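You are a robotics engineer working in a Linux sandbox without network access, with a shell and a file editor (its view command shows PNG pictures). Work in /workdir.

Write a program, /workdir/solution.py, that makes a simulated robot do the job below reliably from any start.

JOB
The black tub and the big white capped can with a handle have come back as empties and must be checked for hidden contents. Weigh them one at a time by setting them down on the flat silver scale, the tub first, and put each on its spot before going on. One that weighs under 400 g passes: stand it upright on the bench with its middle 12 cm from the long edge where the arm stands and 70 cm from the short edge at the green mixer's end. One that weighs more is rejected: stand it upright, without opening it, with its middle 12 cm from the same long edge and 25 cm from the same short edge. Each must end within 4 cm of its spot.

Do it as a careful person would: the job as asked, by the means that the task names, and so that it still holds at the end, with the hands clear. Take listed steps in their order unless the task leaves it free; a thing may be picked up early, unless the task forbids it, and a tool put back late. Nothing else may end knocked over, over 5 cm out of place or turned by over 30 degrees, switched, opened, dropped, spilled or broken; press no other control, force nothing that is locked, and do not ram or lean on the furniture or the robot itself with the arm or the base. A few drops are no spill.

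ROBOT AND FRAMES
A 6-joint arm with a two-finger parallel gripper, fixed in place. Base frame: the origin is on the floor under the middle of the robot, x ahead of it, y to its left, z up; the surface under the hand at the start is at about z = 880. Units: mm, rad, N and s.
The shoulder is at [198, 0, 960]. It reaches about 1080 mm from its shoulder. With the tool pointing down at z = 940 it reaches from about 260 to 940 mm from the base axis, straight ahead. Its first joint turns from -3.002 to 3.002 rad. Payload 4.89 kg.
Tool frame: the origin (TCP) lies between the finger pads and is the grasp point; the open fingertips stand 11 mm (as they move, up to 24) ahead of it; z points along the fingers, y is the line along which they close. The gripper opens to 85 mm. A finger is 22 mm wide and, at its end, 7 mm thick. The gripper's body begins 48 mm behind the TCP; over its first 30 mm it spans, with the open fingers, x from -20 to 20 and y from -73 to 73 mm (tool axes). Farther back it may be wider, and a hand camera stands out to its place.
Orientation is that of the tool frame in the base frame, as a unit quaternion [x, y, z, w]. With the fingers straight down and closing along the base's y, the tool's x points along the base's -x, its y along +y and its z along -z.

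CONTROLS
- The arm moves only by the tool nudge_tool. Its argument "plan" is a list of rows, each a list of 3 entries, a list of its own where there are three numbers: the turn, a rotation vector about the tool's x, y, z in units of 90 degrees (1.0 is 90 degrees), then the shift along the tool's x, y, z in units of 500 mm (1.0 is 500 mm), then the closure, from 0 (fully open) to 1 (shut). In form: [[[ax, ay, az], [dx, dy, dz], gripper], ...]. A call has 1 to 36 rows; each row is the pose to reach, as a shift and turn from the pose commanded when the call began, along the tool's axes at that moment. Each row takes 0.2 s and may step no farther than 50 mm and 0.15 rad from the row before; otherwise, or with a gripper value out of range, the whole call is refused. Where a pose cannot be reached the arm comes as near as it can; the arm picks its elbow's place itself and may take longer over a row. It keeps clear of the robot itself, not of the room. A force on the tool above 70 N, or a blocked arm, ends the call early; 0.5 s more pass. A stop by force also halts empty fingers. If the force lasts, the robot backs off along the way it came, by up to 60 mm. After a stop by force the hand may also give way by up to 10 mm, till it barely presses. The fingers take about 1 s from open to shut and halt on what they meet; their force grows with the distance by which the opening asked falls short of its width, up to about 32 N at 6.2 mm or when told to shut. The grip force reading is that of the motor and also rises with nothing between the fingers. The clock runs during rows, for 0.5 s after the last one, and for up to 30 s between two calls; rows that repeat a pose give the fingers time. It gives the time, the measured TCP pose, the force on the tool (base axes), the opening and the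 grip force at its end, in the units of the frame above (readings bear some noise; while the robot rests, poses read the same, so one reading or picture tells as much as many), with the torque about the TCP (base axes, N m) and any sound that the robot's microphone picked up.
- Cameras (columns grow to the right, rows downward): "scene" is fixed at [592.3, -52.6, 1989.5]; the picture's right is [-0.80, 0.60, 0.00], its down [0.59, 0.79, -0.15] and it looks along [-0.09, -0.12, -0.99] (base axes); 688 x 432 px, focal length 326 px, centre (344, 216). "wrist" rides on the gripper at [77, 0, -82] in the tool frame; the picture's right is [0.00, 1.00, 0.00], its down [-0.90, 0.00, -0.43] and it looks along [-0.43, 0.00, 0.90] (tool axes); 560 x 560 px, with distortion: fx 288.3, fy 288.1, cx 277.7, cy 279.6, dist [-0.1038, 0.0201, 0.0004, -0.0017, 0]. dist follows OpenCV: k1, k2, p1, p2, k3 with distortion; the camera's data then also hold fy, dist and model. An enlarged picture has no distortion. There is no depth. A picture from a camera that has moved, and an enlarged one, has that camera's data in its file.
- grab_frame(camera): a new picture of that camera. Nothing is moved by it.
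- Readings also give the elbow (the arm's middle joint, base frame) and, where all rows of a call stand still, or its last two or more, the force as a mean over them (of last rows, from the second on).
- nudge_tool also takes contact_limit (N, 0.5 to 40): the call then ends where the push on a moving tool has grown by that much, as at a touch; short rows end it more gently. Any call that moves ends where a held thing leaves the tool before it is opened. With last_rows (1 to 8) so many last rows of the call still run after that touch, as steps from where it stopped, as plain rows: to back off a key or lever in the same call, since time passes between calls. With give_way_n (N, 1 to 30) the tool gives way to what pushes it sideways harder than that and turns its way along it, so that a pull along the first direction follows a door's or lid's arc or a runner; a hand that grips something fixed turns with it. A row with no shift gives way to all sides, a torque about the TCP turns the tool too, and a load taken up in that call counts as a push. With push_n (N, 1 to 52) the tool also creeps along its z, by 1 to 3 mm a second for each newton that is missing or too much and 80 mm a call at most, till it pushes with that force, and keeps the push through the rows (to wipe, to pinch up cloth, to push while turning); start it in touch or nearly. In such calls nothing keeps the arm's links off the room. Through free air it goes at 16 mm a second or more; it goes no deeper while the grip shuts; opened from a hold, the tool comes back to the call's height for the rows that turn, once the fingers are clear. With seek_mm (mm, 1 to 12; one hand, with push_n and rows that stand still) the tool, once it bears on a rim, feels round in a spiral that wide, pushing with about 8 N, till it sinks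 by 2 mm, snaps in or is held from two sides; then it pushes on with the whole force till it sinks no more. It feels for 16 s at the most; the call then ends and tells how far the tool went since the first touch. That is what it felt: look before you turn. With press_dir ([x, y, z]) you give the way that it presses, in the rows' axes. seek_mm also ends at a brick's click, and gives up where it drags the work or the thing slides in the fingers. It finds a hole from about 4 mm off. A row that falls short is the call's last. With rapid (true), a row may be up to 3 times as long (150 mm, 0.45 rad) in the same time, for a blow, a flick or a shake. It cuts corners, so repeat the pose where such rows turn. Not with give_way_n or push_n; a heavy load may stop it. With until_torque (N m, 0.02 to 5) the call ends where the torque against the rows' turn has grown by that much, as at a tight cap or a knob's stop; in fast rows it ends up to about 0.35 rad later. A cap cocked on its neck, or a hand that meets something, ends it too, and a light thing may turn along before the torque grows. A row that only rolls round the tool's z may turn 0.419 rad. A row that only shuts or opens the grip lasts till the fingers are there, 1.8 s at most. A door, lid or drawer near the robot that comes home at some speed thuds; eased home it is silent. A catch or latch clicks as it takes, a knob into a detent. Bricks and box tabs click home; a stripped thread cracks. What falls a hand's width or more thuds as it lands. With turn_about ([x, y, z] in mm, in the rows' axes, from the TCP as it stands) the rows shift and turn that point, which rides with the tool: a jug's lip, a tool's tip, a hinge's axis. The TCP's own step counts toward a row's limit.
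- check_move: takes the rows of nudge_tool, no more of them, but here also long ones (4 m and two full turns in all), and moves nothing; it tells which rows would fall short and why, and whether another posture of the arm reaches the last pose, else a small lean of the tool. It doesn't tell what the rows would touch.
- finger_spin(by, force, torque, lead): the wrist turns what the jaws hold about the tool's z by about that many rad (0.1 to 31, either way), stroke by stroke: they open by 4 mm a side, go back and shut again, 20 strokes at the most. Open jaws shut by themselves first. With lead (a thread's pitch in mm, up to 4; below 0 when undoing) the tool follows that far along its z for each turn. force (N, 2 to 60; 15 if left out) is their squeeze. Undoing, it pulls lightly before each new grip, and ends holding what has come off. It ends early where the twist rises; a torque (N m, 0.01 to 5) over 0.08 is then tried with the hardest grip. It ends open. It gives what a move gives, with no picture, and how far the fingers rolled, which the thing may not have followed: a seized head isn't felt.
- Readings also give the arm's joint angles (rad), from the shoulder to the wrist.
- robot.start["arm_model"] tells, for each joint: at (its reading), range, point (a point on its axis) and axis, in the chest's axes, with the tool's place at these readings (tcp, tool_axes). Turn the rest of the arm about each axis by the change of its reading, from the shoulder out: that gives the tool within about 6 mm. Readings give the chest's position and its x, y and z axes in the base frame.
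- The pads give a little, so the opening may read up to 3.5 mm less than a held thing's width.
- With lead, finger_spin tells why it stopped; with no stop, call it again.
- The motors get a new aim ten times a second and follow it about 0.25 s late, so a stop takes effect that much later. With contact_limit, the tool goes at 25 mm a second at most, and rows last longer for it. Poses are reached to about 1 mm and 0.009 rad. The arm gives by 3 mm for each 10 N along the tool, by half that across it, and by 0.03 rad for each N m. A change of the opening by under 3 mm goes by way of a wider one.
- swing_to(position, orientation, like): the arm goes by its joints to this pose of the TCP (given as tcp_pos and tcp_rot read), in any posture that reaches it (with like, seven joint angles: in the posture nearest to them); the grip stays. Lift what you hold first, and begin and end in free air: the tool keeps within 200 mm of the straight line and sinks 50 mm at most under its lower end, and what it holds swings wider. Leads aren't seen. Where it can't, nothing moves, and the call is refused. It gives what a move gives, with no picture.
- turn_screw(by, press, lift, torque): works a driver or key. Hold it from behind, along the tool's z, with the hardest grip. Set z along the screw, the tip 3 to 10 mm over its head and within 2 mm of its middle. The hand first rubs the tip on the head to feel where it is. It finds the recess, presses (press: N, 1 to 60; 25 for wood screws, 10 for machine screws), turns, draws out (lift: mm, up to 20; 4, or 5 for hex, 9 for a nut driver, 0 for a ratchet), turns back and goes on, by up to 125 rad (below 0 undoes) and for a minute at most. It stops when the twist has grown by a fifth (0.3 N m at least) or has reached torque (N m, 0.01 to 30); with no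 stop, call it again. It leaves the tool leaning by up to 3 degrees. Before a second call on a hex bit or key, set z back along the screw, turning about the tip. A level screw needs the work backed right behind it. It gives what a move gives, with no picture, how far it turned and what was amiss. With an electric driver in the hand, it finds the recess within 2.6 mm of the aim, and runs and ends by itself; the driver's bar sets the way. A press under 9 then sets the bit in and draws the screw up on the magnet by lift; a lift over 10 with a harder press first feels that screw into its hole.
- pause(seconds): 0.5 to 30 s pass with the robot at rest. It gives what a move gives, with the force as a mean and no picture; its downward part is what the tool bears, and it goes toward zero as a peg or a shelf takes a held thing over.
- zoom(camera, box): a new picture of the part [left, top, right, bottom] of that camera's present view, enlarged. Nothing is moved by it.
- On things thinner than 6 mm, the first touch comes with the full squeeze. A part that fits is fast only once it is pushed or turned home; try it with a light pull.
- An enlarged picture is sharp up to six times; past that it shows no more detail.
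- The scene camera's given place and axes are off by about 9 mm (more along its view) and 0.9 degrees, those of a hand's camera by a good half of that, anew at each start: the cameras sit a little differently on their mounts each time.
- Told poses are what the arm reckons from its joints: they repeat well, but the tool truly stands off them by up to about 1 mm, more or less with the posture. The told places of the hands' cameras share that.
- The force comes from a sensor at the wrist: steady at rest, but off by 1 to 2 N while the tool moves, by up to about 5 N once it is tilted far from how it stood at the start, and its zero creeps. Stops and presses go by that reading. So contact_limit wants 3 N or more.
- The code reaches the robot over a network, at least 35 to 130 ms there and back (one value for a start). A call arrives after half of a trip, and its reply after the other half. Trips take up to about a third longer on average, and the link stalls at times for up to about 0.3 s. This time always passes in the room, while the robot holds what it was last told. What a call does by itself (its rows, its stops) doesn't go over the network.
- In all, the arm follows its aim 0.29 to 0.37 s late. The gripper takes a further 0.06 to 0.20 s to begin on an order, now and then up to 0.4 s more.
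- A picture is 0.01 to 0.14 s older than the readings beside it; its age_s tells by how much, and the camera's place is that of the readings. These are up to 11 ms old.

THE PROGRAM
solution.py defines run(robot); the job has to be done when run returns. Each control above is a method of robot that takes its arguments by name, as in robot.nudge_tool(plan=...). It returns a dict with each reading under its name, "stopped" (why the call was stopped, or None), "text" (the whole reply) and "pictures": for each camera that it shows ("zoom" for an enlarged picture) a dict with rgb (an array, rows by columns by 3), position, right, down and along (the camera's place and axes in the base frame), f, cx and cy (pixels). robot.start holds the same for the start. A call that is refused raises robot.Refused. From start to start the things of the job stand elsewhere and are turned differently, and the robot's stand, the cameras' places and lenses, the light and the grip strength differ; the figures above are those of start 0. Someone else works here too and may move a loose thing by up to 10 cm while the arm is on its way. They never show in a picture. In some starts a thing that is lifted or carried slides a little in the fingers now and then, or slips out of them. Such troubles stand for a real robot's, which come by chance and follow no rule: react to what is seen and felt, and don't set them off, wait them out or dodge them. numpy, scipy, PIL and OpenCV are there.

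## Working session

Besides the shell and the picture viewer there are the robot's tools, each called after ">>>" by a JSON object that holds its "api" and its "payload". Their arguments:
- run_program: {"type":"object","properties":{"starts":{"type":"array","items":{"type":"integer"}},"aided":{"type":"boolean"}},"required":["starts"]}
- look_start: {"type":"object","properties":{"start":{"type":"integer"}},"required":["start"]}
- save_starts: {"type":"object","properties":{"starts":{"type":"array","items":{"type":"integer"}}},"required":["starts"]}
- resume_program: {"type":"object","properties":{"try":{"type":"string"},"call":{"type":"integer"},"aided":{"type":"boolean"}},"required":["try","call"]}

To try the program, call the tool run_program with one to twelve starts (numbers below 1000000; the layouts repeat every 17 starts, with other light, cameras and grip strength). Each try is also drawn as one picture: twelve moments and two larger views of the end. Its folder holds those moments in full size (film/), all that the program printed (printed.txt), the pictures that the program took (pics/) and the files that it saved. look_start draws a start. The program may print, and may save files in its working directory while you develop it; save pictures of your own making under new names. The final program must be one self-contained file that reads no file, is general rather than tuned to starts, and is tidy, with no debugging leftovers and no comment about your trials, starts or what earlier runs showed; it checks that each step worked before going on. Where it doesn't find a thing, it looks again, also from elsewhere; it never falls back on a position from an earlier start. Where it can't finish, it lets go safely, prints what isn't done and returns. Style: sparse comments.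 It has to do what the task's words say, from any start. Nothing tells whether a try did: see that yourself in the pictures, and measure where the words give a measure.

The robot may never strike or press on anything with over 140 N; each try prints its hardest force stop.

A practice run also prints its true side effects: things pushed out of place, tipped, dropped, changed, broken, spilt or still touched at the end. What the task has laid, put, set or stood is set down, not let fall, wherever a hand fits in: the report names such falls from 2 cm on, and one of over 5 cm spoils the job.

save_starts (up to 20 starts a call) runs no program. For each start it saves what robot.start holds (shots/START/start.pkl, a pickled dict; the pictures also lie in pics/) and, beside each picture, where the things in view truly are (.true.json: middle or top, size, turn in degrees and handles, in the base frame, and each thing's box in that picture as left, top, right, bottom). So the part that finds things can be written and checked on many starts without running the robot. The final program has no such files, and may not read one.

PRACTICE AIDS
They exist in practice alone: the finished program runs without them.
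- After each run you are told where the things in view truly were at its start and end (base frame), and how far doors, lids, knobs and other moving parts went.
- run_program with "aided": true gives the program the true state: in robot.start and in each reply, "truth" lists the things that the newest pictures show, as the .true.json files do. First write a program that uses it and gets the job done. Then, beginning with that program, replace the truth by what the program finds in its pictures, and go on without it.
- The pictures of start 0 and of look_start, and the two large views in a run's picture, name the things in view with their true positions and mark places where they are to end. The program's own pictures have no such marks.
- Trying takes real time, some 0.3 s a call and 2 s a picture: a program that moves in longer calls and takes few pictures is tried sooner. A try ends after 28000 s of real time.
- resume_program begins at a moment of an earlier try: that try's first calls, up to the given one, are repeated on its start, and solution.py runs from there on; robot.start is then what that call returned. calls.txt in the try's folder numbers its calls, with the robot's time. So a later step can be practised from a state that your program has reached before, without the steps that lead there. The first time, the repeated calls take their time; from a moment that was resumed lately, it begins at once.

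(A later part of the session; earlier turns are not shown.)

>>> {"api": "run_program", "payload": {"starts": [0,1,2,3,4,5,7,9,11,12,15,16], "aided": true}}

```text
start 0: the program ran to its end; ended at 19 s after 16 calls; force stops 0; side effects: none; picture: runs/008_start0/film.png
truly, at the start (base frame, mm): mortar tub middle [344.0, -260.0, 928.0], turned -94.0 degrees; kitchen scale pan top [721.0, -537.0, 898.0], turned -135.0 degrees; bench front strip top [336.0, -308.0, 880.0], turned -135.0 degrees; deionised water jug middle [747.0, 13.0, 1014.0], turned -87.0 degrees; belt start button middle [246.0, -679.0, 943.0], slid to -0.0 (shut 0.0, open 4.0); belt stop button middle [199.0, -725.0, 943.0], slid to -0.0 (shut 0.0, open 4.0); belt direction switch middle [291.0, -723.0, 944.0], turned to -35.0 degrees (shut -35.0, open 35.0)
truly, at the end (base frame, mm): mortar tub middle [344.0, -260.0, 928.0], turned -94.0 degrees; kitchen scale pan top [721.0, -537.0, 898.0], turned -135.0 degrees; bench front strip top [336.0, -308.0, 880.0], turned -135.0 degrees; deionised water jug middle [747.0, 13.0, 1014.0], turned -87.0 degrees; belt start button middle [246.0, -679.0, 943.0], slid to -0.0 (shut 0.0, open 4.0)
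truly, parts that move: belt start button slides from 0 (shut) to 4 (open) mm: -0 at the start, -0 to -0 on the way, -0 at the end; belt stop button slides from 0 (shut) to 4 (open) mm: -0 at the start, -0 to -0 on the way, -0 at the end; belt direction switch turns from -35 (shut) to 35 (open) degrees: -35 at the start, -35 to -35 on the way, -35 at the end; kitchen scale tare button slides from 0 (shut) to 2 (open) mm: -0 at the start, -0 to -0 on the way, -0 at the end
1 None []
go [ 378. -318. 1400.] -> [378.1, -318.1, 1400.2] F [-0.8, -0.8, -1.1] T [0.15, -0.09, -0.03] gap 85.1 0.2 None []
go [ 552.  -87. 1380.] -> [552.1, -86.5, 1381.4] F [-0.3, 0.2, 0.3] T [-0.04, -0.05, 0.01] gap 85.1 0.0 None []
go [ 575. -219. 1300.] -> [576.0, -219.1, 1299.5] F [-0.1, -0.2, 0.5] T [0.02, -0.01, 0.0] gap 85.1 0.1 None []
go [ 550. -411. 1290.] -> [550.2, -411.8, 1290.7] F [0.0, 0.6, -0.8] T [-0.11, 0.0, 0.0] gap 85.1 0.1 None []
go [ 381. -459. 1300.] -> [381.0, -457.0, 1299.6] F [-0.1, 0.3, -0.4] T [-0.04, -0.02, 0.0] gap 85.1 0.1 None []
{'stopped': None, 'text': 'would fall short: row 2, 3 (row 2: joint 3 at its end (1 is at the shoulder); short by 301.0 mm and 0.0 rad; another posture of the arm reaches the last pose)', 'would fall short': 'row 2, 3 (row 2: joint 3 at its end (1 is at the shoulder); short by 301.0 mm and 0.0 rad; another posture of the arm reaches the last pose)', 'truth': [{'name': 'mortar tub', 'centre': [344.0, -260.0, 928.0], 'size': [164.0, 160.0, 95.0], 'yaw': -94.0, 'tilt': 0, 'foot_top_z': [880.0, 975.0]}, {'name': 'kitchen scale pan', 'top': [721.0, -537.0, 898.0], 'size': [176.0, 150.0], 'yaw': -135.0}, {'name': 'bench front strip', 'top': [336.0, -308.0, 880.0], 'size': [1600.0, 240.0], 'yaw': -135.0}, {'name': 'deionised water jug', 'centre': [747.0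, 13.0, 1014.0], 'size': [170.0, 118.0, 268.0], 'yaw': -87.0, 'tilt': 0, 'foot_top_z': [880.0, 1148.0], 'handles': [[750.0, -57.0, 1051.0]]}, {'name': 'belt start button', 'centre': [246.0, -679.0, 943.0], 'handles': [[246.0, -679.0, 948.0]], 'moves': 'slides', 'axis': [0.0, 0.0, -1.0], 'now': -0.0, 'shut_open': [0.0, 4.0]}], 'pictures': {}}
{'stopped': None, 'text': 'every row is in reach', 'every row is in reach': '', 'truth': [{'name': 'mortar tub', 'centre': [344.0, -260.0, 928.0], 'size': [164.0, 160.0, 95.0], 'yaw': -94.0, 'tilt': 0, 'foot_top_z': [880.0, 975.0]}, {'name': 'kitchen scale pan', 'top': [721.0, -537.0, 898.0], 'size': [176.0, 150.0], 'yaw': -135.0}, {'name': 'bench front strip', 'top': [336.0, -308.0, 880.0], 'size': [1600.0, 240.0], 'yaw': -135.0}, {'name': 'deionised water jug', 'centre': [747.0, 13.0, 1014.0], 'size': [170.0, 118.0, 268.0], 'yaw': -87.0, 'tilt': 0, 'foot_top_z': [880.0, 1148.0], 'handles': [[750.0, -57.0, 1051.0]]}, {'name': 'belt start button', 'centre': [246.0, -679.0, 943.0], 'handles': [[246.0, -679.0, 948.0]], 'moves': 'slides', 'axis': [0.0, 0.0, -1.0], 'now': -0.0, 'shut_open': [0.0, 4.0]}], 'pictures': {}}

start 1: the program ran to its end; ended at 20 s after 16 calls; force stops 0; side effects: none; picture: runs/008_start1/film.png
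truly, at the start (base frame, mm): mortar tub middle [135.0, -477.0, 928.0], turned -152.0 degrees; kitchen scale pan top [569.0, -496.0, 898.0], turned -135.0 degrees; bench front strip top [265.0, -308.0, 880.0], turned -135.0 degrees; deionised water jug middle [625.0, 2.0, 1014.0], turned 19.0 degrees; lid middle [625.0, 2.0, 1140.0], turned 19.0 degrees; measuring jug middle [715.0, -175.0, 952.0], turned 45.0 degrees; dosing cup middle [652.0, -338.0, 923.0], turned -135.0 degrees; mixer switch middle [902.0, 31.0, 1157.0], turned to -60.0 degrees (shut -60.0, open 60.0)
truly, at the end (base frame, mm): mortar tub middle [135.0, -477.0, 928.0], turned -152.0 degrees; kitchen scale pan top [569.0, -496.0, 898.0], turned -135.0 degrees; bench front strip top [265.0, -308.0, 880.0], turned -135.0 degrees; deionised water jug middle [625.0, 2.0, 1014.0], turned 19.0 degrees; kitchen scale tare button middle [449.0, -467.0, 899.0], slid to -0.0 (shut 0.0, open 2.0); kitchen scale middle [557.0, -483.0, 889.0], turned -135.0 degrees
truly, parts that move: mixer switch turns from -60 (shut) to 60 (open) degrees: -60 at the start, -60 to -60 on the way, -60 at the end; plasticiser pump slides from 0 (shut) to 13 (open) mm: -0 at the start, -0 to -0 on the way, -0 at the end; kitchen scale tare button slides from 0 (shut) to 2 (open) mm: -0 at the start, -0 to -0 on the way, -0 at the end
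 [-0.06, 0.05, 0.03] gap 85.1 0.0 None []
go [ 550. -411. 1290.] -> [549.8, -411.2, 1290.0] F [0.0, 0.4, -0.6] T [-0.06, -0.01, -0.02] gap 85.1 0.1 None []
go [ 381. -459. 1300.] -> [381.7, -458.8, 1299.9] F [0.1, 0.4, 0.1] T [-0.01, 0.02, 0.0] gap 85.1 0.1 None []
{'stopped': None, 'text': 'would fall short: row 2, 3 (row 2: joint 3 at its end (1 is at the shoulder); short by 302.0 mm and 0.0 rad; another posture of the arm reaches the last pose)', 'would fall short': 'row 2, 3 (row 2: joint 3 at its end (1 is at the shoulder); short by 302.0 mm and 0.0 rad; another posture of the arm reaches the last pose)', 'truth': [{'name': 'mortar tub', 'centre': [135.0, -477.0, 928.0], 'size': [164.0, 160.0, 95.0], 'yaw': -152.0, 'tilt': 0, 'foot_top_z': [880.0, 975.0]}, {'name': 'kitchen scale pan', 'top': [569.0, -496.0, 898.0], 'size': [176.0, 150.0], 'yaw': -135.0}, {'name': 'bench front strip', 'top': [265.0, -308.0, 880.0], 'size': [1600.0, 240.0], 'yaw': -135.0}, {'name': 'deionised water jug', 'centre': [625.0, 2.0, 1014.0], 'size': [170.0, 118.0, 268.0], 'yaw': 19.0, 'tilt': 0, 'foot_top_z': [880.0, 1148.0], 'handles': [[691.0, 24.0, 1051.0]]}, {'name': 'kitchen scale tare button', 'centre': [449.0, -467.0, 899.0], 'handles': [[449.0, -467.0, 901.0]], 'moves': 'slides', 'axis': [0.0, 0.0, -1.0], 'now': -0.0, 'shut_open': [0.0, 2.0]}, {'name': 'kitchen scale', 'centre': [557.0, -483.0, 889.0], 'size': [200.0, 230.0, 18.0], 'yaw': -135.0, 'tilt': 0, 'foot_top_z': [880.0, 898.0]}], 'pictures': {}}
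{'stopped': None, 'text': 'every row is in reach', 'every row is in reach': '', 'truth': [{'name': 'mortar tub', 'centre': [135.0, -477.0, 928.0], 'size': [164.0, 160.0, 95.0], 'yaw': -152.0, 'tilt': 0, 'foot_top_z': [880.0, 975.0]}, {'name': 'kitchen scale pan', 'top': [569.0, -496.0, 898.0], 'size': [176.0, 150.0], 'yaw': -135.0}, {'name': 'bench front strip', 'top': [265.0, -308.0, 880.0], 'size': [1600.0, 240.0], 'yaw': -135.0}, {'name': 'deionised water jug', 'centre': [625.0, 2.0, 1014.0], 'size': [170.0, 118.0, 268.0], 'yaw': 19.0, 'tilt': 0, 'foot_top_z': [880.0, 1148.0], 'handles': [[691.0, 24.0, 1051.0]]}, {'name': 'kitchen scale tare button', 'centre': [449.0, -467.0, 899.0], 'handles': [[449.0, -467.0, 901.0]], 'moves': 'slides', 'axis': [0.0, 0.0, -1.0], 'now': -0.0, 'shut_open': [0.0, 2.0]}, {'name': 'kitchen scale', 'centre': [557.0, -483.0, 889.0], 'size': [200.0, 230.0, 18.0], 'yaw': -135.0, 'tilt': 0, 'foot_top_z': [880.0, 898.0]}], 'pictures': {}}

start 2: the program ran to its end; ended at 20 s after 16 calls; force stops 0; side effects: none; picture: runs/008_start2/film.png
truly, at the start (base frame, mm): mortar tub middle [124.0, -545.0, 928.0], turned 33.0 degrees; kitchen scale pan top [533.0, -490.0, 898.0], turned -135.0 degrees; bench front strip top [230.0, -343.0, 880.0], turned -135.0 degrees; deionised water jug middle [573.0, -39.0, 1014.0], turned 27.0 degrees; belt start button middle [140.0, -714.0, 943.0], slid to -0.0 (shut 0.0, open 4.0); kitchen scale tare button middle [413.0, -462.0, 899.0], slid to -0.0 (shut 0.0, open 2.0); belt direction switch middle [185.0, -759.0, 944.0], turned to -35.0 degrees (shut -35.0, open 35.0); belt stop button middle [93.0, -761.0, 943.0], slid to -0.0 (shut 0.0, open 4.0)
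truly, at the end (base frame, mm): mortar tub middle [124.0, -545.0, 928.0], turned 33.0 degrees; kitchen scale pan top [533.0, -490.0, 898.0], turned -135.0 degrees; bench front strip top [230.0, -343.0, 880.0], turned -135.0 degrees; deionised water jug middle [573.0, -39.0, 1014.0], turned 27.0 degrees; kitchen scale tare button middle [413.0, -462.0, 899.0], slid to -0.0 (shut 0.0, open 2.0); kitchen scale middle [520.0, -477.0, 889.0], turned -135.0 degrees
truly, parts that move: belt start button slides from 0 (shut) to 4 (open) mm: -0 at the start, -0 to -0 on the way, -0 at the end; kitchen scale tare button slides from 0 (shut) to 2 (open) mm: -0 at the start, -0 to -0 on the way, -0 at the end; belt direction switch turns from -35 (shut) to 35 (open) degrees: -35 at the start, -35 to -35 on the way, -35 at the end; belt stop button slides from 0 (shut) to 4 (open) mm: -0 at the start, -0 to -0 on the way, -0 at the end; mixer switch turns from -60 (shut) to 60 (open) degrees: -60 at the start, -60 to -60 on the way, -60 at the end; mixer head slides from 0 (shut) to 170 (open) mm: 0 at the start, 0 to 0 on the way, 0 at the end; plasticiser pump slides from 0 (shut) to 13 (open) mm: -0 at the start, -0 to -0 on the way, -0 at the end
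 T [-0.05, 0.02, 0.02] gap 85.1 0.1 None []
go [ 550. -411. 1290.] -> [550.6, -411.8, 1290.4] F [0.8, 0.1, 0.6] T [-0.02, 0.06, -0.01] gap 85.1 0.0 None []
go [ 381. -459. 1300.] -> [381.3, -459.0, 1300.8] F [0.6, 0.0, -0.3] T [0.0, 0.07, 0.03] gap 85.1 0.1 None []
{'stopped': None, 'text': 'would fall short: row 2, 3 (row 2: joint 3 at its end (1 is at the shoulder); short by 305.0 mm and 0.0 rad; another posture of the arm reaches the last pose)', 'would fall short': 'row 2, 3 (row 2: joint 3 at its end (1 is at the shoulder); short by 305.0 mm and 0.0 rad; another posture of the arm reaches the last pose)', 'truth': [{'name': 'mortar tub', 'centre': [124.0, -545.0, 928.0], 'size': [164.0, 160.0, 95.0], 'yaw': 33.0, 'tilt': 0, 'foot_top_z': [880.0, 975.0]}, {'name': 'kitchen scale pan', 'top': [533.0, -490.0, 898.0], 'size': [176.0, 150.0], 'yaw': -135.0}, {'name': 'bench front strip', 'top': [230.0, -343.0, 880.0], 'size': [1600.0, 240.0], 'yaw': -135.0}, {'name': 'deionised water jug', 'centre': [573.0, -39.0, 1014.0], 'size': [170.0, 118.0, 268.0], 'yaw': 27.0, 'tilt': 0, 'foot_top_z': [880.0, 1148.0], 'handles': [[635.0, -8.0, 1051.0]]}, {'name': 'kitchen scale tare button', 'centre': [413.0, -462.0, 899.0], 'handles': [[413.0, -462.0, 901.0]], 'moves': 'slides', 'axis': [0.0, 0.0, -1.0], 'now': -0.0, 'shut_open': [0.0, 2.0]}, {'name': 'kitchen scale', 'centre': [520.0, -477.0, 889.0], 'size': [200.0, 230.0, 18.0], 'yaw': -135.0, 'tilt': 0, 'foot_top_z': [880.0, 898.0]}], 'pictures': {}}
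{'stopped': None, 'text': 'every row is in reach', 'every row is in reach': '', 'truth': [{'name': 'mortar tub', 'centre': [124.0, -545.0, 928.0], 'size': [164.0, 160.0, 95.0], 'yaw': 33.0, 'tilt': 0, 'foot_top_z': [880.0, 975.0]}, {'name': 'kitchen scale pan', 'top': [533.0, -490.0, 898.0], 'size': [176.0, 150.0], 'yaw': -135.0}, {'name': 'bench front strip', 'top': [230.0, -343.0, 880.0], 'size': [1600.0, 240.0], 'yaw': -135.0}, {'name': 'deionised water jug', 'centre': [573.0, -39.0, 1014.0], 'size': [170.0, 118.0, 268.0], 'yaw': 27.0, 'tilt': 0, 'foot_top_z': [880.0, 1148.0], 'handles': [[635.0, -8.0, 1051.0]]}, {'name': 'kitchen scale tare button', 'centre': [413.0, -462.0, 899.0], 'handles': [[413.0, -462.0, 901.0]], 'moves': 'slides', 'axis': [0.0, 0.0, -1.0], 'now': -0.0, 'shut_open': [0.0, 2.0]}, {'name': 'kitchen scale', 'centre': [520.0, -477.0, 889.0], 'size': [200.0, 230.0, 18.0], 'yaw': -135.0, 'tilt': 0, 'foot_top_z': [880.0, 898.0]}], 'pictures': {}}

start 3: the program ran to its end; ended at 21 s after 16 calls; force stops 0; side effects: none; picture: runs/008_start3/film.png
truly, at the start (base frame, mm): mortar tub middle [200.0, -484.0, 928.0], turned 131.0 degrees; kitchen scale pan top [598.0, -537.0, 898.0], turned -135.0 degrees; bench front strip top [301.0, -343.0, 880.0], turned -135.0 degrees; deionised water jug middle [593.0, -170.0, 1014.0], turned -133.0 degrees; lid middle [593.0, -170.0, 1140.0], turned -133.0 degrees; kitchen scale tare button middle [478.0, -509.0, 899.0], slid to -0.0 (shut 0.0, open 2.0); belt start button middle [211.0, -714.0, 943.0], slid to -0.0 (shut 0.0, open 4.0)
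truly, at the end (base frame, mm): mortar tub middle [200.0, -484.0, 928.0], turned 131.0 degrees; kitchen scale pan top [598.0, -537.0, 898.0], turned -135.0 degrees; bench front strip top [301.0, -343.0, 880.0], turned -135.0 degrees; deionised water jug middle [593.0, -170.0, 1014.0], turned -133.0 degrees; lid middle [593.0, -170.0, 1140.0], turned -133.0 degrees; kitchen scale tare button middle [478.0, -509.0, 899.0], slid to -0.0 (shut 0.0, open 2.0)
truly, parts that move: kitchen scale tare button slides from 0 (shut) to 2 (open) mm: -0 at the start, -0 to -0 on the way, -0 at the end; belt start button slides from 0 (shut) to 4 (open) mm: -0 at the start, -0 to -0 on the way, -0 at the end; mixer switch turns from -60 (shut) to 60 (open) degrees: -60 at the start, -60 to -60 on the way, -60 at the end; plasticiser pump slides from 0 (shut) to 13 (open) mm: -0 at the start, -0 to -0 on the way, -0 at the end
0, 0.2] T [0.0, 0.03, 0.01] gap 85.3 0.0 None []
go [ 550. -411. 1290.] -> [549.9, -411.5, 1290.1] F [1.1, 0.1, 0.1] T [-0.01, 0.16, -0.01] gap 85.3 0.1 None []
go [ 381. -459. 1300.] -> [381.3, -458.0, 1300.3] F [0.4, -0.7, 0.5] T [0.08, 0.07, 0.02] gap 85.3 0.2 None []
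{'stopped': None, 'text': 'would fall short: row 2, 3 (row 2: joint 3 at its end (1 is at the shoulder); short by 302.0 mm and 0.0 rad; another posture of the arm reaches the last pose)', 'would fall short': 'row 2, 3 (row 2: joint 3 at its end (1 is at the shoulder); short by 302.0 mm and 0.0 rad; another posture of the arm reaches the last pose)', 'truth': [{'name': 'mortar tub', 'centre': [200.0, -484.0, 928.0], 'size': [164.0, 160.0, 95.0], 'yaw': 131.0, 'tilt': 0, 'foot_top_z': [880.0, 975.0]}, {'name': 'kitchen scale pan', 'top': [598.0, -537.0, 898.0], 'size': [176.0, 150.0], 'yaw': -135.0}, {'name': 'bench front strip', 'top': [301.0, -343.0, 880.0], 'size': [1600.0, 240.0], 'yaw': -135.0}, {'name': 'deionised water jug', 'centre': [593.0, -170.0, 1014.0], 'size': [170.0, 118.0, 268.0], 'yaw': -133.0, 'tilt': 0, 'foot_top_z': [880.0, 1148.0], 'handles': [[546.0, -221.0, 1051.0]]}, {'name': 'lid', 'centre': [593.0, -170.0, 1140.0], 'size': [48.0, 48.0, 22.0], 'yaw': -133.0, 'tilt': 0, 'foot_top_z': [1129.0, 1151.0]}, {'name': 'kitchen scale tare button', 'centre': [478.0, -509.0, 899.0], 'handles': [[478.0, -509.0, 901.0]], 'moves': 'slides', 'axis': [0.0, 0.0, -1.0], 'now': -0.0, 'shut_open': [0.0, 2.0]}], 'pictures': {}}
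{'stopped': None, 'text': 'every row is in reach', 'every row is in reach': '', 'truth': [{'name': 'mortar tub', 'centre': [200.0, -484.0, 928.0], 'size': [164.0, 160.0, 95.0], 'yaw': 131.0, 'tilt': 0, 'foot_top_z': [880.0, 975.0]}, {'name': 'kitchen scale pan', 'top': [598.0, -537.0, 898.0], 'size': [176.0, 150.0], 'yaw': -135.0}, {'name': 'bench front strip', 'top': [301.0, -343.0, 880.0], 'size': [1600.0, 240.0], 'yaw': -135.0}, {'name': 'deionised water jug', 'centre': [593.0, -170.0, 1014.0], 'size': [170.0, 118.0, 268.0], 'yaw': -133.0, 'tilt': 0, 'foot_top_z': [880.0, 1148.0], 'handles': [[546.0, -221.0, 1051.0]]}, {'name': 'lid', 'centre': [593.0, -170.0, 1140.0], 'size': [48.0, 48.0, 22.0], 'yaw': -133.0, 'tilt': 0, 'foot_top_z': [1129.0, 1151.0]}, {'name': 'kitchen scale tare button', 'centre': [478.0, -509.0, 899.0], 'handles': [[478.0, -509.0, 901.0]], 'moves': 'slides', 'axis': [0.0, 0.0, -1.0], 'now': -0.0, 'shut_open': [0.0, 2.0]}], 'pictures': {}}

start 4: the program ran to its end; ended at 20 s after 16 calls; force stops 0; side effects: none; picture: runs/008_start4/film.png
truly, at the start (base frame, mm): mortar tub middle [358.0, -348.0, 928.0], turned 119.0 degrees; kitchen scale pan top [680.0, -496.0, 898.0], turned -135.0 degrees; bench front strip top [301.0, -272.0, 880.0], turned -135.0 degrees; deionised water jug middle [539.0, 13.0, 1014.0], turned -158.0 degrees; belt start button middle [211.0, -643.0, 943.0], slid to -0.0 (shut 0.0, open 4.0); belt direction switch middle [255.0, -688.0, 944.0], turned to -35.0 degrees (shut -35.0, open 35.0); belt stop button middle [164.0, -690.0, 943.0], slid to -0.0 (shut 0.0, open 4.0); belt speed switch middle [209.0, -735.0, 944.0], turned to -35.0 degrees (shut -35.0, open 35.0); emergency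 stop middle [311.0, -744.0, 961.0], slid to 0.0 (shut 0.0, open 7.0); kitchen scale tare button middle [560.0, -468.0, 899.0], slid to -0.0 (shut 0.0, open 2.0)
truly, at the end (base frame, mm): mortar tub middle [358.0, -348.0, 928.0], turned 119.0 degrees; kitchen scale pan top [680.0, -496.0, 898.0], turned -135.0 degrees; deionised water jug middle [539.0, 13.0, 1014.0], turned -158.0 degrees; belt start button middle [211.0, -643.0, 943.0], slid to -0.0 (shut 0.0, open 4.0); kitchen scale tare button middle [560.0, -468.0, 899.0], slid to -0.0 (shut 0.0, open 2.0); belt direction switch middle [255.0, -688.0, 944.0], turned to -35.0 degrees (shut -35.0, open 35.0); emergency stop middle [311.0, -744.0, 961.0], slid to 0.0 (shut 0.0, open 7.0)
truly, parts that move: belt start button slides from 0 (shut) to 4 (open) mm: -0 at the start, -0 to -0 on the way, -0 at the end; belt direction switch turns from -35 (shut) to 35 (open) degrees: -35 at the start, -35 to -35 on the way, -35 at the end; belt stop button slides from 0 (shut) to 4 (open) mm: -0 at the start, -0 to -0 on the way, -0 at the end; belt speed switch turns from -35 (shut) to 35 (open) degrees: -35 at the start, -35 to -35 on the way, -35 at the end; emergency stop slides from 0 (shut) to 7 (open) mm: 0 at the start, 0 to 0 on the way, 0 at the end; kitchen scale tare button slides from 0 (shut) to 2 (open) mm: -0 at the start, -0 to -0 on the way, -0 at the end; plasticiser pump slides from 0 (shut) to 13 (open) mm: -0 at the start, -0 to -0 on the way, -0 at the end
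': [164.0, 160.0, 95.0], 'yaw': 119.0, 'tilt': 0, 'foot_top_z': [880.0, 975.0]}, {'name': 'kitchen scale pan', 'top': [680.0, -496.0, 898.0], 'size': [176.0, 150.0], 'yaw': -135.0}, {'name': 'deionised water jug', 'centre': [539.0, 13.0, 1014.0], 'size': [170.0, 118.0, 268.0], 'yaw': -158.0, 'tilt': 0, 'foot_top_z': [880.0, 1148.0], 'handles': [[474.0, -13.0, 1051.0]]}, {'name': 'belt start button', 'centre': [211.0, -643.0, 943.0], 'handles': [[211.0, -643.0, 948.0]], 'moves': 'slides', 'axis': [0.0, 0.0, -1.0], 'now': -0.0, 'shut_open': [0.0, 4.0]}, {'name': 'kitchen scale tare button', 'centre': [560.0, -468.0, 899.0], 'handles': [[560.0, -468.0, 901.0]], 'moves': 'slides', 'axis': [0.0, 0.0, -1.0], 'now': -0.0, 'shut_open': [0.0, 2.0]}, {'name': 'belt direction switch', 'centre': [255.0, -688.0, 944.0], 'handles': [[255.0, -688.0, 949.0]], 'moves': 'turns', 'axis': [0.0, 0.0, -1.0], 'pivot': [255.0, -688.0, 935.0], 'now': -35.0, 'shut_open': [-35.0, 35.0]}, {'name': 'emergency stop', 'centre': [311.0, -744.0, 961.0], 'handles': [[311.0, -744.0, 964.0]], 'moves': 'slides', 'axis': [0.0, 0.0, -1.0], 'now': 0.0, 'shut_open': [0.0, 7.0]}], 'pictures': {}}
{'stopped': None, 'text': 'every row is in reach', 'every row is in reach': '', 'truth': [{'name': 'mortar tub', 'centre': [358.0, -348.0, 928.0], 'size': [164.0, 160.0, 95.0], 'yaw': 119.0, 'tilt': 0, 'foot_top_z': [880.0, 975.0]}, {'name': 'kitchen scale pan', 'top': [680.0, -496.0, 898.0], 'size': [176.0, 150.0], 'yaw': -135.0}, {'name': 'deionised water jug', 'centre': [539.0, 13.0, 1014.0], 'size': [170.0, 118.0, 268.0], 'yaw': -158.0, 'tilt': 0, 'foot_top_z': [880.0, 1148.0], 'handles': [[474.0, -13.0, 1051.0]]}, {'name': 'belt start button', 'centre': [211.0, -643.0, 943.0], 'handles': [[211.0, -643.0, 948.0]], 'moves':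 'slides', 'axis': [0.0, 0.0, -1.0], 'now': -0.0, 'shut_open': [0.0, 4.0]}, {'name': 'kitchen scale tare button', 'centre': [560.0, -468.0, 899.0], 'handles': [[560.0, -468.0, 901.0]], 'moves': 'slides', 'axis': [0.0, 0.0, -1.0], 'now': -0.0, 'shut_open': [0.0, 2.0]}, {'name': 'belt direction switch', 'centre': [255.0, -688.0, 944.0], 'handles': [[255.0, -688.0, 949.0]], 'moves': 'turns', 'axis': [0.0, 0.0, -1.0], 'pivot': [255.0, -688.0, 935.0], 'now': -35.0, 'shut_open': [-35.0, 35.0]}, {'name': 'emergency stop', 'centre': [311.0, -744.0, 961.0], 'handles': [[311.0, -744.0, 964.0]], 'moves': 'slides', 'axis': [0.0, 0.0, -1.0], 'now': 0.0, 'shut_open': [0.0, 7.0]}], 'pictures': {}}

start 5: the program ran to its end; ended at 19 s after 16 calls; force stops 0; side effects: none; picture: runs/008_start5/film.png
truly, at the start (base frame, mm): mortar tub middle [167.0, -409.0, 928.0], turned -178.0 degrees; kitchen scale pan top [610.0, -568.0, 898.0], turned -135.0 degrees; bench front strip top [230.0, -343.0, 880.0], turned -135.0 degrees; deionised water jug middle [624.0, 25.0, 1014.0], turned 29.0 degrees; kitchen scale tare button middle [490.0, -539.0, 899.0], slid to -0.0 (shut 0.0, open 2.0); kitchen scale middle [598.0, -555.0, 889.0], turned -135.0 degrees; dosing cup middle [693.0, -410.0, 923.0], turned -135.0 degrees
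truly, at the end (base frame, mm): mortar tub middle [167.0, -409.0, 928.0], turned -178.0 degrees; kitchen scale pan top [610.0, -568.0, 898.0], turned -135.0 degrees; bench front strip top [230.0, -343.0, 880.0], turned -135.0 degrees; deionised water jug middle [624.0, 25.0, 1014.0], turned 29.0 degrees; kitchen scale tare button middle [490.0, -539.0, 899.0], slid to -0.0 (shut 0.0, open 2.0)
truly, parts that move: kitchen scale tare button slides from 0 (shut) to 2 (open) mm: -0 at the start, -0 to -0 on the way, -0 at the end; mixer switch turns from -60 (shut) to 60 (open) degrees: -60 at the start, -60 to -60 on the way, -60 at the end; plasticiser pump slides from 0 (shut) to 13 (open) mm: -0 at the start, -0 to -0 on the way, -0 at the end; mixer head slides from 0 (shut) to 170 (open) mm: 0 at the start, 0 to 0 on the way, 0 at the end
318. 1400.] -> [378.3, -318.4, 1399.8] F [-0.3, -0.5, -0.1] T [0.07, -0.04, -0.02] gap 85.1 0.0 None []
go [ 552.  -87. 1380.] -> [554.0, -87.3, 1381.5] F [-0.3, -0.4, -0.1] T [0.05, -0.06, -0.01] gap 85.1 0.0 None []
go [ 575. -219. 1300.] -> [575.2, -220.0, 1300.1] F [0.1, 0.6, -0.4] T [-0.09, 0.0, 0.0] gap 85.1 0.1 None []
go [ 550. -411. 1290.] -> [549.6, -411.1, 1290.2] F [-0.4, 0.6, -0.2] T [-0.09, -0.07, -0.02] gap 85.1 0.0 None []
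go [ 381. -459. 1300.] -> [381.3, -458.5, 1300.2] F [-0.1, 0.4, -0.2] T [-0.05, -0.03, -0.01] gap 85.1 0.1 None []
{'stopped': None, 'text': 'would fall short: row 2, 3 (row 2: joint 3 at its end (1 is at the shoulder); short by 301.0 mm and 0.0 rad; another posture of the arm reaches the last pose)', 'would fall short': 'row 2, 3 (row 2: joint 3 at its end (1 is at the shoulder); short by 301.0 mm and 0.0 rad; another posture of the arm reaches the last pose)', 'truth': [{'name': 'mortar tub', 'centre': [167.0, -409.0, 928.0], 'size': [164.0, 160.0, 95.0], 'yaw': -178.0, 'tilt': 0, 'foot_top_z': [880.0, 975.0]}, {'name': 'kitchen scale pan', 'top': [610.0, -568.0, 898.0], 'size': [176.0, 150.0], 'yaw': -135.0}, {'name': 'bench front strip', 'top': [230.0, -343.0, 880.0], 'size': [1600.0, 240.0], 'yaw': -135.0}, {'name': 'deionised water jug', 'centre': [624.0, 25.0, 1014.0], 'size': [170.0, 118.0, 268.0], 'yaw': 29.0, 'tilt': 0, 'foot_top_z': [880.0, 1148.0], 'handles': [[684.0, 59.0, 1051.0]]}, {'name': 'kitchen scale tare button', 'centre': [490.0, -539.0, 899.0], 'handles': [[490.0, -539.0, 901.0]], 'moves': 'slides', 'axis': [0.0, 0.0, -1.0], 'now': -0.0, 'shut_open': [0.0, 2.0]}], 'pictures': {}}
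{'stopped': None, 'text': 'every row is in reach', 'every row is in reach': '', 'truth': [{'name': 'mortar tub', 'centre': [167.0, -409.0, 928.0], 'size': [164.0, 160.0, 95.0], 'yaw': -178.0, 'tilt': 0, 'foot_top_z': [880.0, 975.0]}, {'name': 'kitchen scale pan', 'top': [610.0, -568.0, 898.0], 'size': [176.0, 150.0], 'yaw': -135.0}, {'name': 'bench front strip', 'top': [230.0, -343.0, 880.0], 'size': [1600.0, 240.0], 'yaw': -135.0}, {'name': 'deionised water jug', 'centre': [624.0, 25.0, 1014.0], 'size': [170.0, 118.0, 268.0], 'yaw': 29.0, 'tilt': 0, 'foot_top_z': [880.0, 1148.0], 'handles': [[684.0, 59.0, 1051.0]]}, {'name': 'kitchen scale tare button', 'centre': [490.0, -539.0, 899.0], 'handles': [[490.0, -539.0, 901.0]], 'moves': 'slides', 'axis': [0.0, 0.0, -1.0], 'now': -0.0, 'shut_open': [0.0, 2.0]}], 'pictures': {}}

start 7: the program ran to its end; ended at 20 s after 16 calls; force stops 0; side effects: none; picture: runs/008_start7/film.png
truly, at the start (base frame, mm): mortar tub middle [242.0, -519.0, 928.0], turned 162.0 degrees; kitchen scale pan top [573.0, -460.0, 898.0], turned -135.0 degrees; bench front strip top [301.0, -343.0, 880.0], turned -135.0 degrees; deionised water jug middle [537.0, 5.0, 1014.0], turned -134.0 degrees; lid middle [537.0, 5.0, 1140.0], turned -134.0 degrees; measuring jug middle [719.0, -140.0, 952.0], turned 45.0 degrees; dosing cup middle [655.0, -302.0, 923.0], turned -135.0 degrees
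truly, at the end (base frame, mm): mortar tub middle [242.0, -519.0, 928.0], turned 162.0 degrees; kitchen scale pan top [573.0, -460.0, 898.0], turned -135.0 degrees; bench front strip top [301.0, -343.0, 880.0], turned -135.0 degrees; deionised water jug middle [537.0, 5.0, 1014.0], turned -134.0 degrees; kitchen scale tare button middle [453.0, -431.0, 899.0], slid to -0.0 (shut 0.0, open 2.0); kitchen scale middle [560.0, -447.0, 889.0], turned -135.0 degrees
truly, parts that move: mixer switch turns from -60 (shut) to 60 (open) degrees: -60 at the start, -60 to -60 on the way, -60 at the end; kitchen scale tare button slides from 0 (shut) to 2 (open) mm: -0 at the start, -0 to -0 on the way, -0 at the end; plasticiser pump slides from 0 (shut) to 13 (open) mm: -0 at the start, -0 to -0 on the way, -0 at the end
2, -0.11, 0.01] gap 85.3 0.1 None []
go [ 550. -411. 1290.] -> [549.6, -411.0, 1289.3] F [-0.5, -0.1, 0.8] T [0.01, -0.05, 0.0] gap 85.3 0.1 None []
go [ 381. -459. 1300.] -> [380.9, -458.6, 1301.2] F [0.1, 0.3, -0.1] T [-0.04, 0.04, -0.02] gap 85.3 0.0 None []
{'stopped': None, 'text': 'would fall short: row 2, 3 (row 2: joint 3 at its end (1 is at the shoulder); short by 303.0 mm and 0.0 rad; another posture of the arm reaches the last pose)', 'would fall short': 'row 2, 3 (row 2: joint 3 at its end (1 is at the shoulder); short by 303.0 mm and 0.0 rad; another posture of the arm reaches the last pose)', 'truth': [{'name': 'mortar tub', 'centre': [242.0, -519.0, 928.0], 'size': [164.0, 160.0, 95.0], 'yaw': 162.0, 'tilt': 0, 'foot_top_z': [880.0, 975.0]}, {'name': 'kitchen scale pan', 'top': [573.0, -460.0, 898.0], 'size': [176.0, 150.0], 'yaw': -135.0}, {'name': 'bench front strip', 'top': [301.0, -343.0, 880.0], 'size': [1600.0, 240.0], 'yaw': -135.0}, {'name':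 'deionised water jug', 'centre': [537.0, 5.0, 1014.0], 'size': [170.0, 118.0, 268.0], 'yaw': -134.0, 'tilt': 0, 'foot_top_z': [880.0, 1148.0], 'handles': [[489.0, -45.0, 1051.0]]}, {'name': 'kitchen scale tare button', 'centre': [453.0, -431.0, 899.0], 'handles': [[453.0, -431.0, 901.0]], 'moves': 'slides', 'axis': [0.0, 0.0, -1.0], 'now': -0.0, 'shut_open': [0.0, 2.0]}, {'name': 'kitchen scale', 'centre': [560.0, -447.0, 889.0], 'size': [200.0, 230.0, 18.0], 'yaw': -135.0, 'tilt': 0, 'foot_top_z': [880.0, 898.0]}], 'pictures': {}}
{'stopped': None, 'text': 'every row is in reach', 'every row is in reach': '', 'truth': [{'name': 'mortar tub', 'centre': [242.0, -519.0, 928.0], 'size': [164.0, 160.0, 95.0], 'yaw': 162.0, 'tilt': 0, 'foot_top_z': [880.0, 975.0]}, {'name': 'kitchen scale pan', 'top': [573.0, -460.0, 898.0], 'size': [176.0, 150.0], 'yaw': -135.0}, {'name': 'bench front strip', 'top': [301.0, -343.0, 880.0], 'size': [1600.0, 240.0], 'yaw': -135.0}, {'name': 'deionised water jug', 'centre': [537.0, 5.0, 1014.0], 'size': [170.0, 118.0, 268.0], 'yaw': -134.0, 'tilt': 0, 'foot_top_z': [880.0, 1148.0], 'handles': [[489.0, -45.0, 1051.0]]}, {'name': 'kitchen scale tare button', 'centre': [453.0, -431.0, 899.0], 'handles': [[453.0, -431.0, 901.0]], 'moves': 'slides', 'axis': [0.0, 0.0, -1.0], 'now': -0.0, 'shut_open': [0.0, 2.0]}, {'name': 'kitchen scale', 'centre': [560.0, -447.0, 889.0], 'size': [200.0, 230.0, 18.0], 'yaw': -135.0, 'tilt': 0, 'foot_top_z': [880.0, 898.0]}], 'pictures': {}}

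start 9: the program ran to its end; ended at 19 s after 16 calls; force stops 0; side effects: none; picture: runs/008_start9/film.png
truly, at the start (base frame, mm): mortar tub middle [147.0, -488.0, 928.0], turned -36.0 degrees; kitchen scale pan top [634.0, -521.0, 898.0], turned -135.0 degrees; bench front strip top [265.0, -308.0, 880.0], turned -135.0 degrees; deionised water jug middle [495.0, -4.0, 1014.0], turned 142.0 degrees; belt start button middle [175.0, -679.0, 943.0], slid to -0.0 (shut 0.0, open 4.0); belt direction switch middle [220.0, -723.0, 944.0], turned to -35.0 degrees (shut -35.0, open 35.0); belt stop button middle [129.0, -725.0, 943.0], slid to -0.0 (shut 0.0, open 4.0); kitchen scale tare button middle [515.0, -493.0, 899.0], slid to -0.0 (shut 0.0, open 2.0)
truly, at the end (base frame, mm): mortar tub middle [147.0, -488.0, 928.0], turned -36.0 degrees; kitchen scale pan top [634.0, -521.0, 898.0], turned -135.0 degrees; bench front strip top [265.0, -308.0, 880.0], turned -135.0 degrees; deionised water jug middle [495.0, -4.0, 1014.0], turned 142.0 degrees; kitchen scale tare button middle [515.0, -493.0, 899.0], slid to -0.0 (shut 0.0, open 2.0)
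truly, parts that move: belt start button slides from 0 (shut) to 4 (open) mm: -0 at the start, -0 to -0 on the way, -0 at the end; belt direction switch turns from -35 (shut) to 35 (open) degrees: -35 at the start, -35 to -35 on the way, -35 at the end; belt stop button slides from 0 (shut) to 4 (open) mm: -0 at the start, -0 to -0 on the way, -0 at the end; kitchen scale tare button slides from 0 (shut) to 2 (open) mm: -0 at the start, -0 to -0 on the way, -0 at the end; mixer switch turns from -60 (shut) to 60 (open) degrees: -60 at the start, -60 to -60 on the way, -60 at the end; plasticiser pump slides from 0 (shut) to 13 (open) mm: -0 at the start, -0 to -0 on the way, -0 at the end
378. -318. 1400.] -> [377.7, -317.8, 1400.8] F [-0.7, -0.6, 0.3] T [0.07, -0.09, -0.03] gap 85.3 0.0 None []
go [ 552.  -87. 1380.] -> [552.1, -86.1, 1381.5] F [-0.4, -0.3, 0.3] T [0.04, -0.08, -0.01] gap 85.3 0.1 None []
go [ 575. -219. 1300.] -> [575.8, -219.8, 1299.9] F [-0.1, 0.7, 0.6] T [-0.1, 0.0, 0.01] gap 85.3 0.1 None []
go [ 550. -411. 1290.] -> [549.0, -410.7, 1289.5] F [-0.1, 0.7, 0.0] T [-0.09, -0.01, -0.02] gap 85.3 0.1 None []
go [ 381. -459. 1300.] -> [381.3, -458.6, 1300.1] F [0.2, 0.3, 0.0] T [-0.03, 0.05, -0.01] gap 85.3 0.1 None []
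{'stopped': None, 'text': 'would fall short: row 2, 3 (row 2: joint 3 at its end (1 is at the shoulder); short by 301.0 mm and 0.0 rad; another posture of the arm reaches the last pose)', 'would fall short': 'row 2, 3 (row 2: joint 3 at its end (1 is at the shoulder); short by 301.0 mm and 0.0 rad; another posture of the arm reaches the last pose)', 'truth': [{'name': 'mortar tub', 'centre': [147.0, -488.0, 928.0], 'size': [164.0, 160.0, 95.0], 'yaw': -36.0, 'tilt': 0, 'foot_top_z': [880.0, 975.0]}, {'name': 'kitchen scale pan', 'top': [634.0, -521.0, 898.0], 'size': [176.0, 150.0], 'yaw': -135.0}, {'name': 'bench front strip', 'top': [265.0, -308.0, 880.0], 'size': [1600.0, 240.0], 'yaw': -135.0}, {'name': 'deionised water jug', 'centre': [495.0, -4.0, 1014.0], 'size': [170.0, 118.0, 268.0], 'yaw': 142.0, 'tilt': 0, 'foot_top_z': [880.0, 1148.0], 'handles': [[440.0, 38.0, 1051.0]]}, {'name': 'kitchen scale tare button', 'centre': [515.0, -493.0, 899.0], 'handles': [[515.0, -493.0, 901.0]], 'moves': 'slides', 'axis': [0.0, 0.0, -1.0], 'now': -0.0, 'shut_open': [0.0, 2.0]}], 'pictures': {}}
{'stopped': None, 'text': 'every row is in reach', 'every row is in reach': '', 'truth': [{'name': 'mortar tub', 'centre': [147.0, -488.0, 928.0], 'size': [164.0, 160.0, 95.0], 'yaw': -36.0, 'tilt': 0, 'foot_top_z': [880.0, 975.0]}, {'name': 'kitchen scale pan', 'top': [634.0, -521.0, 898.0], 'size': [176.0, 150.0], 'yaw': -135.0}, {'name': 'bench front strip', 'top': [265.0, -308.0, 880.0], 'size': [1600.0, 240.0], 'yaw': -135.0}, {'name': 'deionised water jug', 'centre': [495.0, -4.0, 1014.0], 'size': [170.0, 118.0, 268.0], 'yaw': 142.0, 'tilt': 0, 'foot_top_z': [880.0, 1148.0], 'handles': [[440.0, 38.0, 1051.0]]}, {'name': 'kitchen scale tare button', 'centre': [515.0, -493.0, 899.0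], 'handles': [[515.0, -493.0, 901.0]], 'moves': 'slides', 'axis': [0.0, 0.0, -1.0], 'now': -0.0, 'shut_open': [0.0, 2.0]}], 'pictures': {}}

start 11: the program ran to its end; ended at 20 s after 16 calls; force stops 0; side effects: none; picture: runs/008_start11/film.png
truly, at the start (base frame, mm): mortar tub middle [87.0, -558.0, 928.0], turned 146.0 degrees; kitchen scale pan top [560.0, -575.0, 898.0], turned -135.0 degrees; bench front strip top [265.0, -378.0, 880.0], turned -135.0 degrees; deionised water jug middle [610.0, -62.0, 1014.0], turned -109.0 degrees; belt start button middle [176.0, -749.0, 943.0], slid to -0.0 (shut 0.0, open 4.0); belt stop button middle [129.0, -796.0, 943.0], slid to -0.0 (shut 0.0, open 4.0); belt direction switch middle [220.0, -794.0, 944.0], turned to -35.0 degrees (shut -35.0, open 35.0); belt speed switch middle [173.0, -841.0, 944.0], turned to -35.0 degrees (shut -35.0, open 35.0); gauging trowel middle [-123.0, -732.0, 908.0], turned -135.0 degrees; emergency stop middle [276.0, -850.0, 961.0], slid to 0.0 (shut 0.0, open 7.0); kitchen scale tare button middle [440.0, -547.0, 899.0], slid to -0.0 (shut 0.0, open 2.0); feed power switch middle [229.0, -897.0, 944.0], turned to 90.0 degrees (shut 0.0, open 90.0)
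truly, at the end (base frame, mm): mortar tub middle [87.0, -558.0, 928.0], turned 146.0 degrees; kitchen scale pan top [560.0, -575.0, 898.0], turned -135.0 degrees; bench front strip top [265.0, -378.0, 880.0], turned -135.0 degrees; deionised water jug middle [610.0, -62.0, 1014.0], turned -109.0 degrees; kitchen scale tare button middle [440.0, -547.0, 899.0], slid to -0.0 (shut 0.0, open 2.0)
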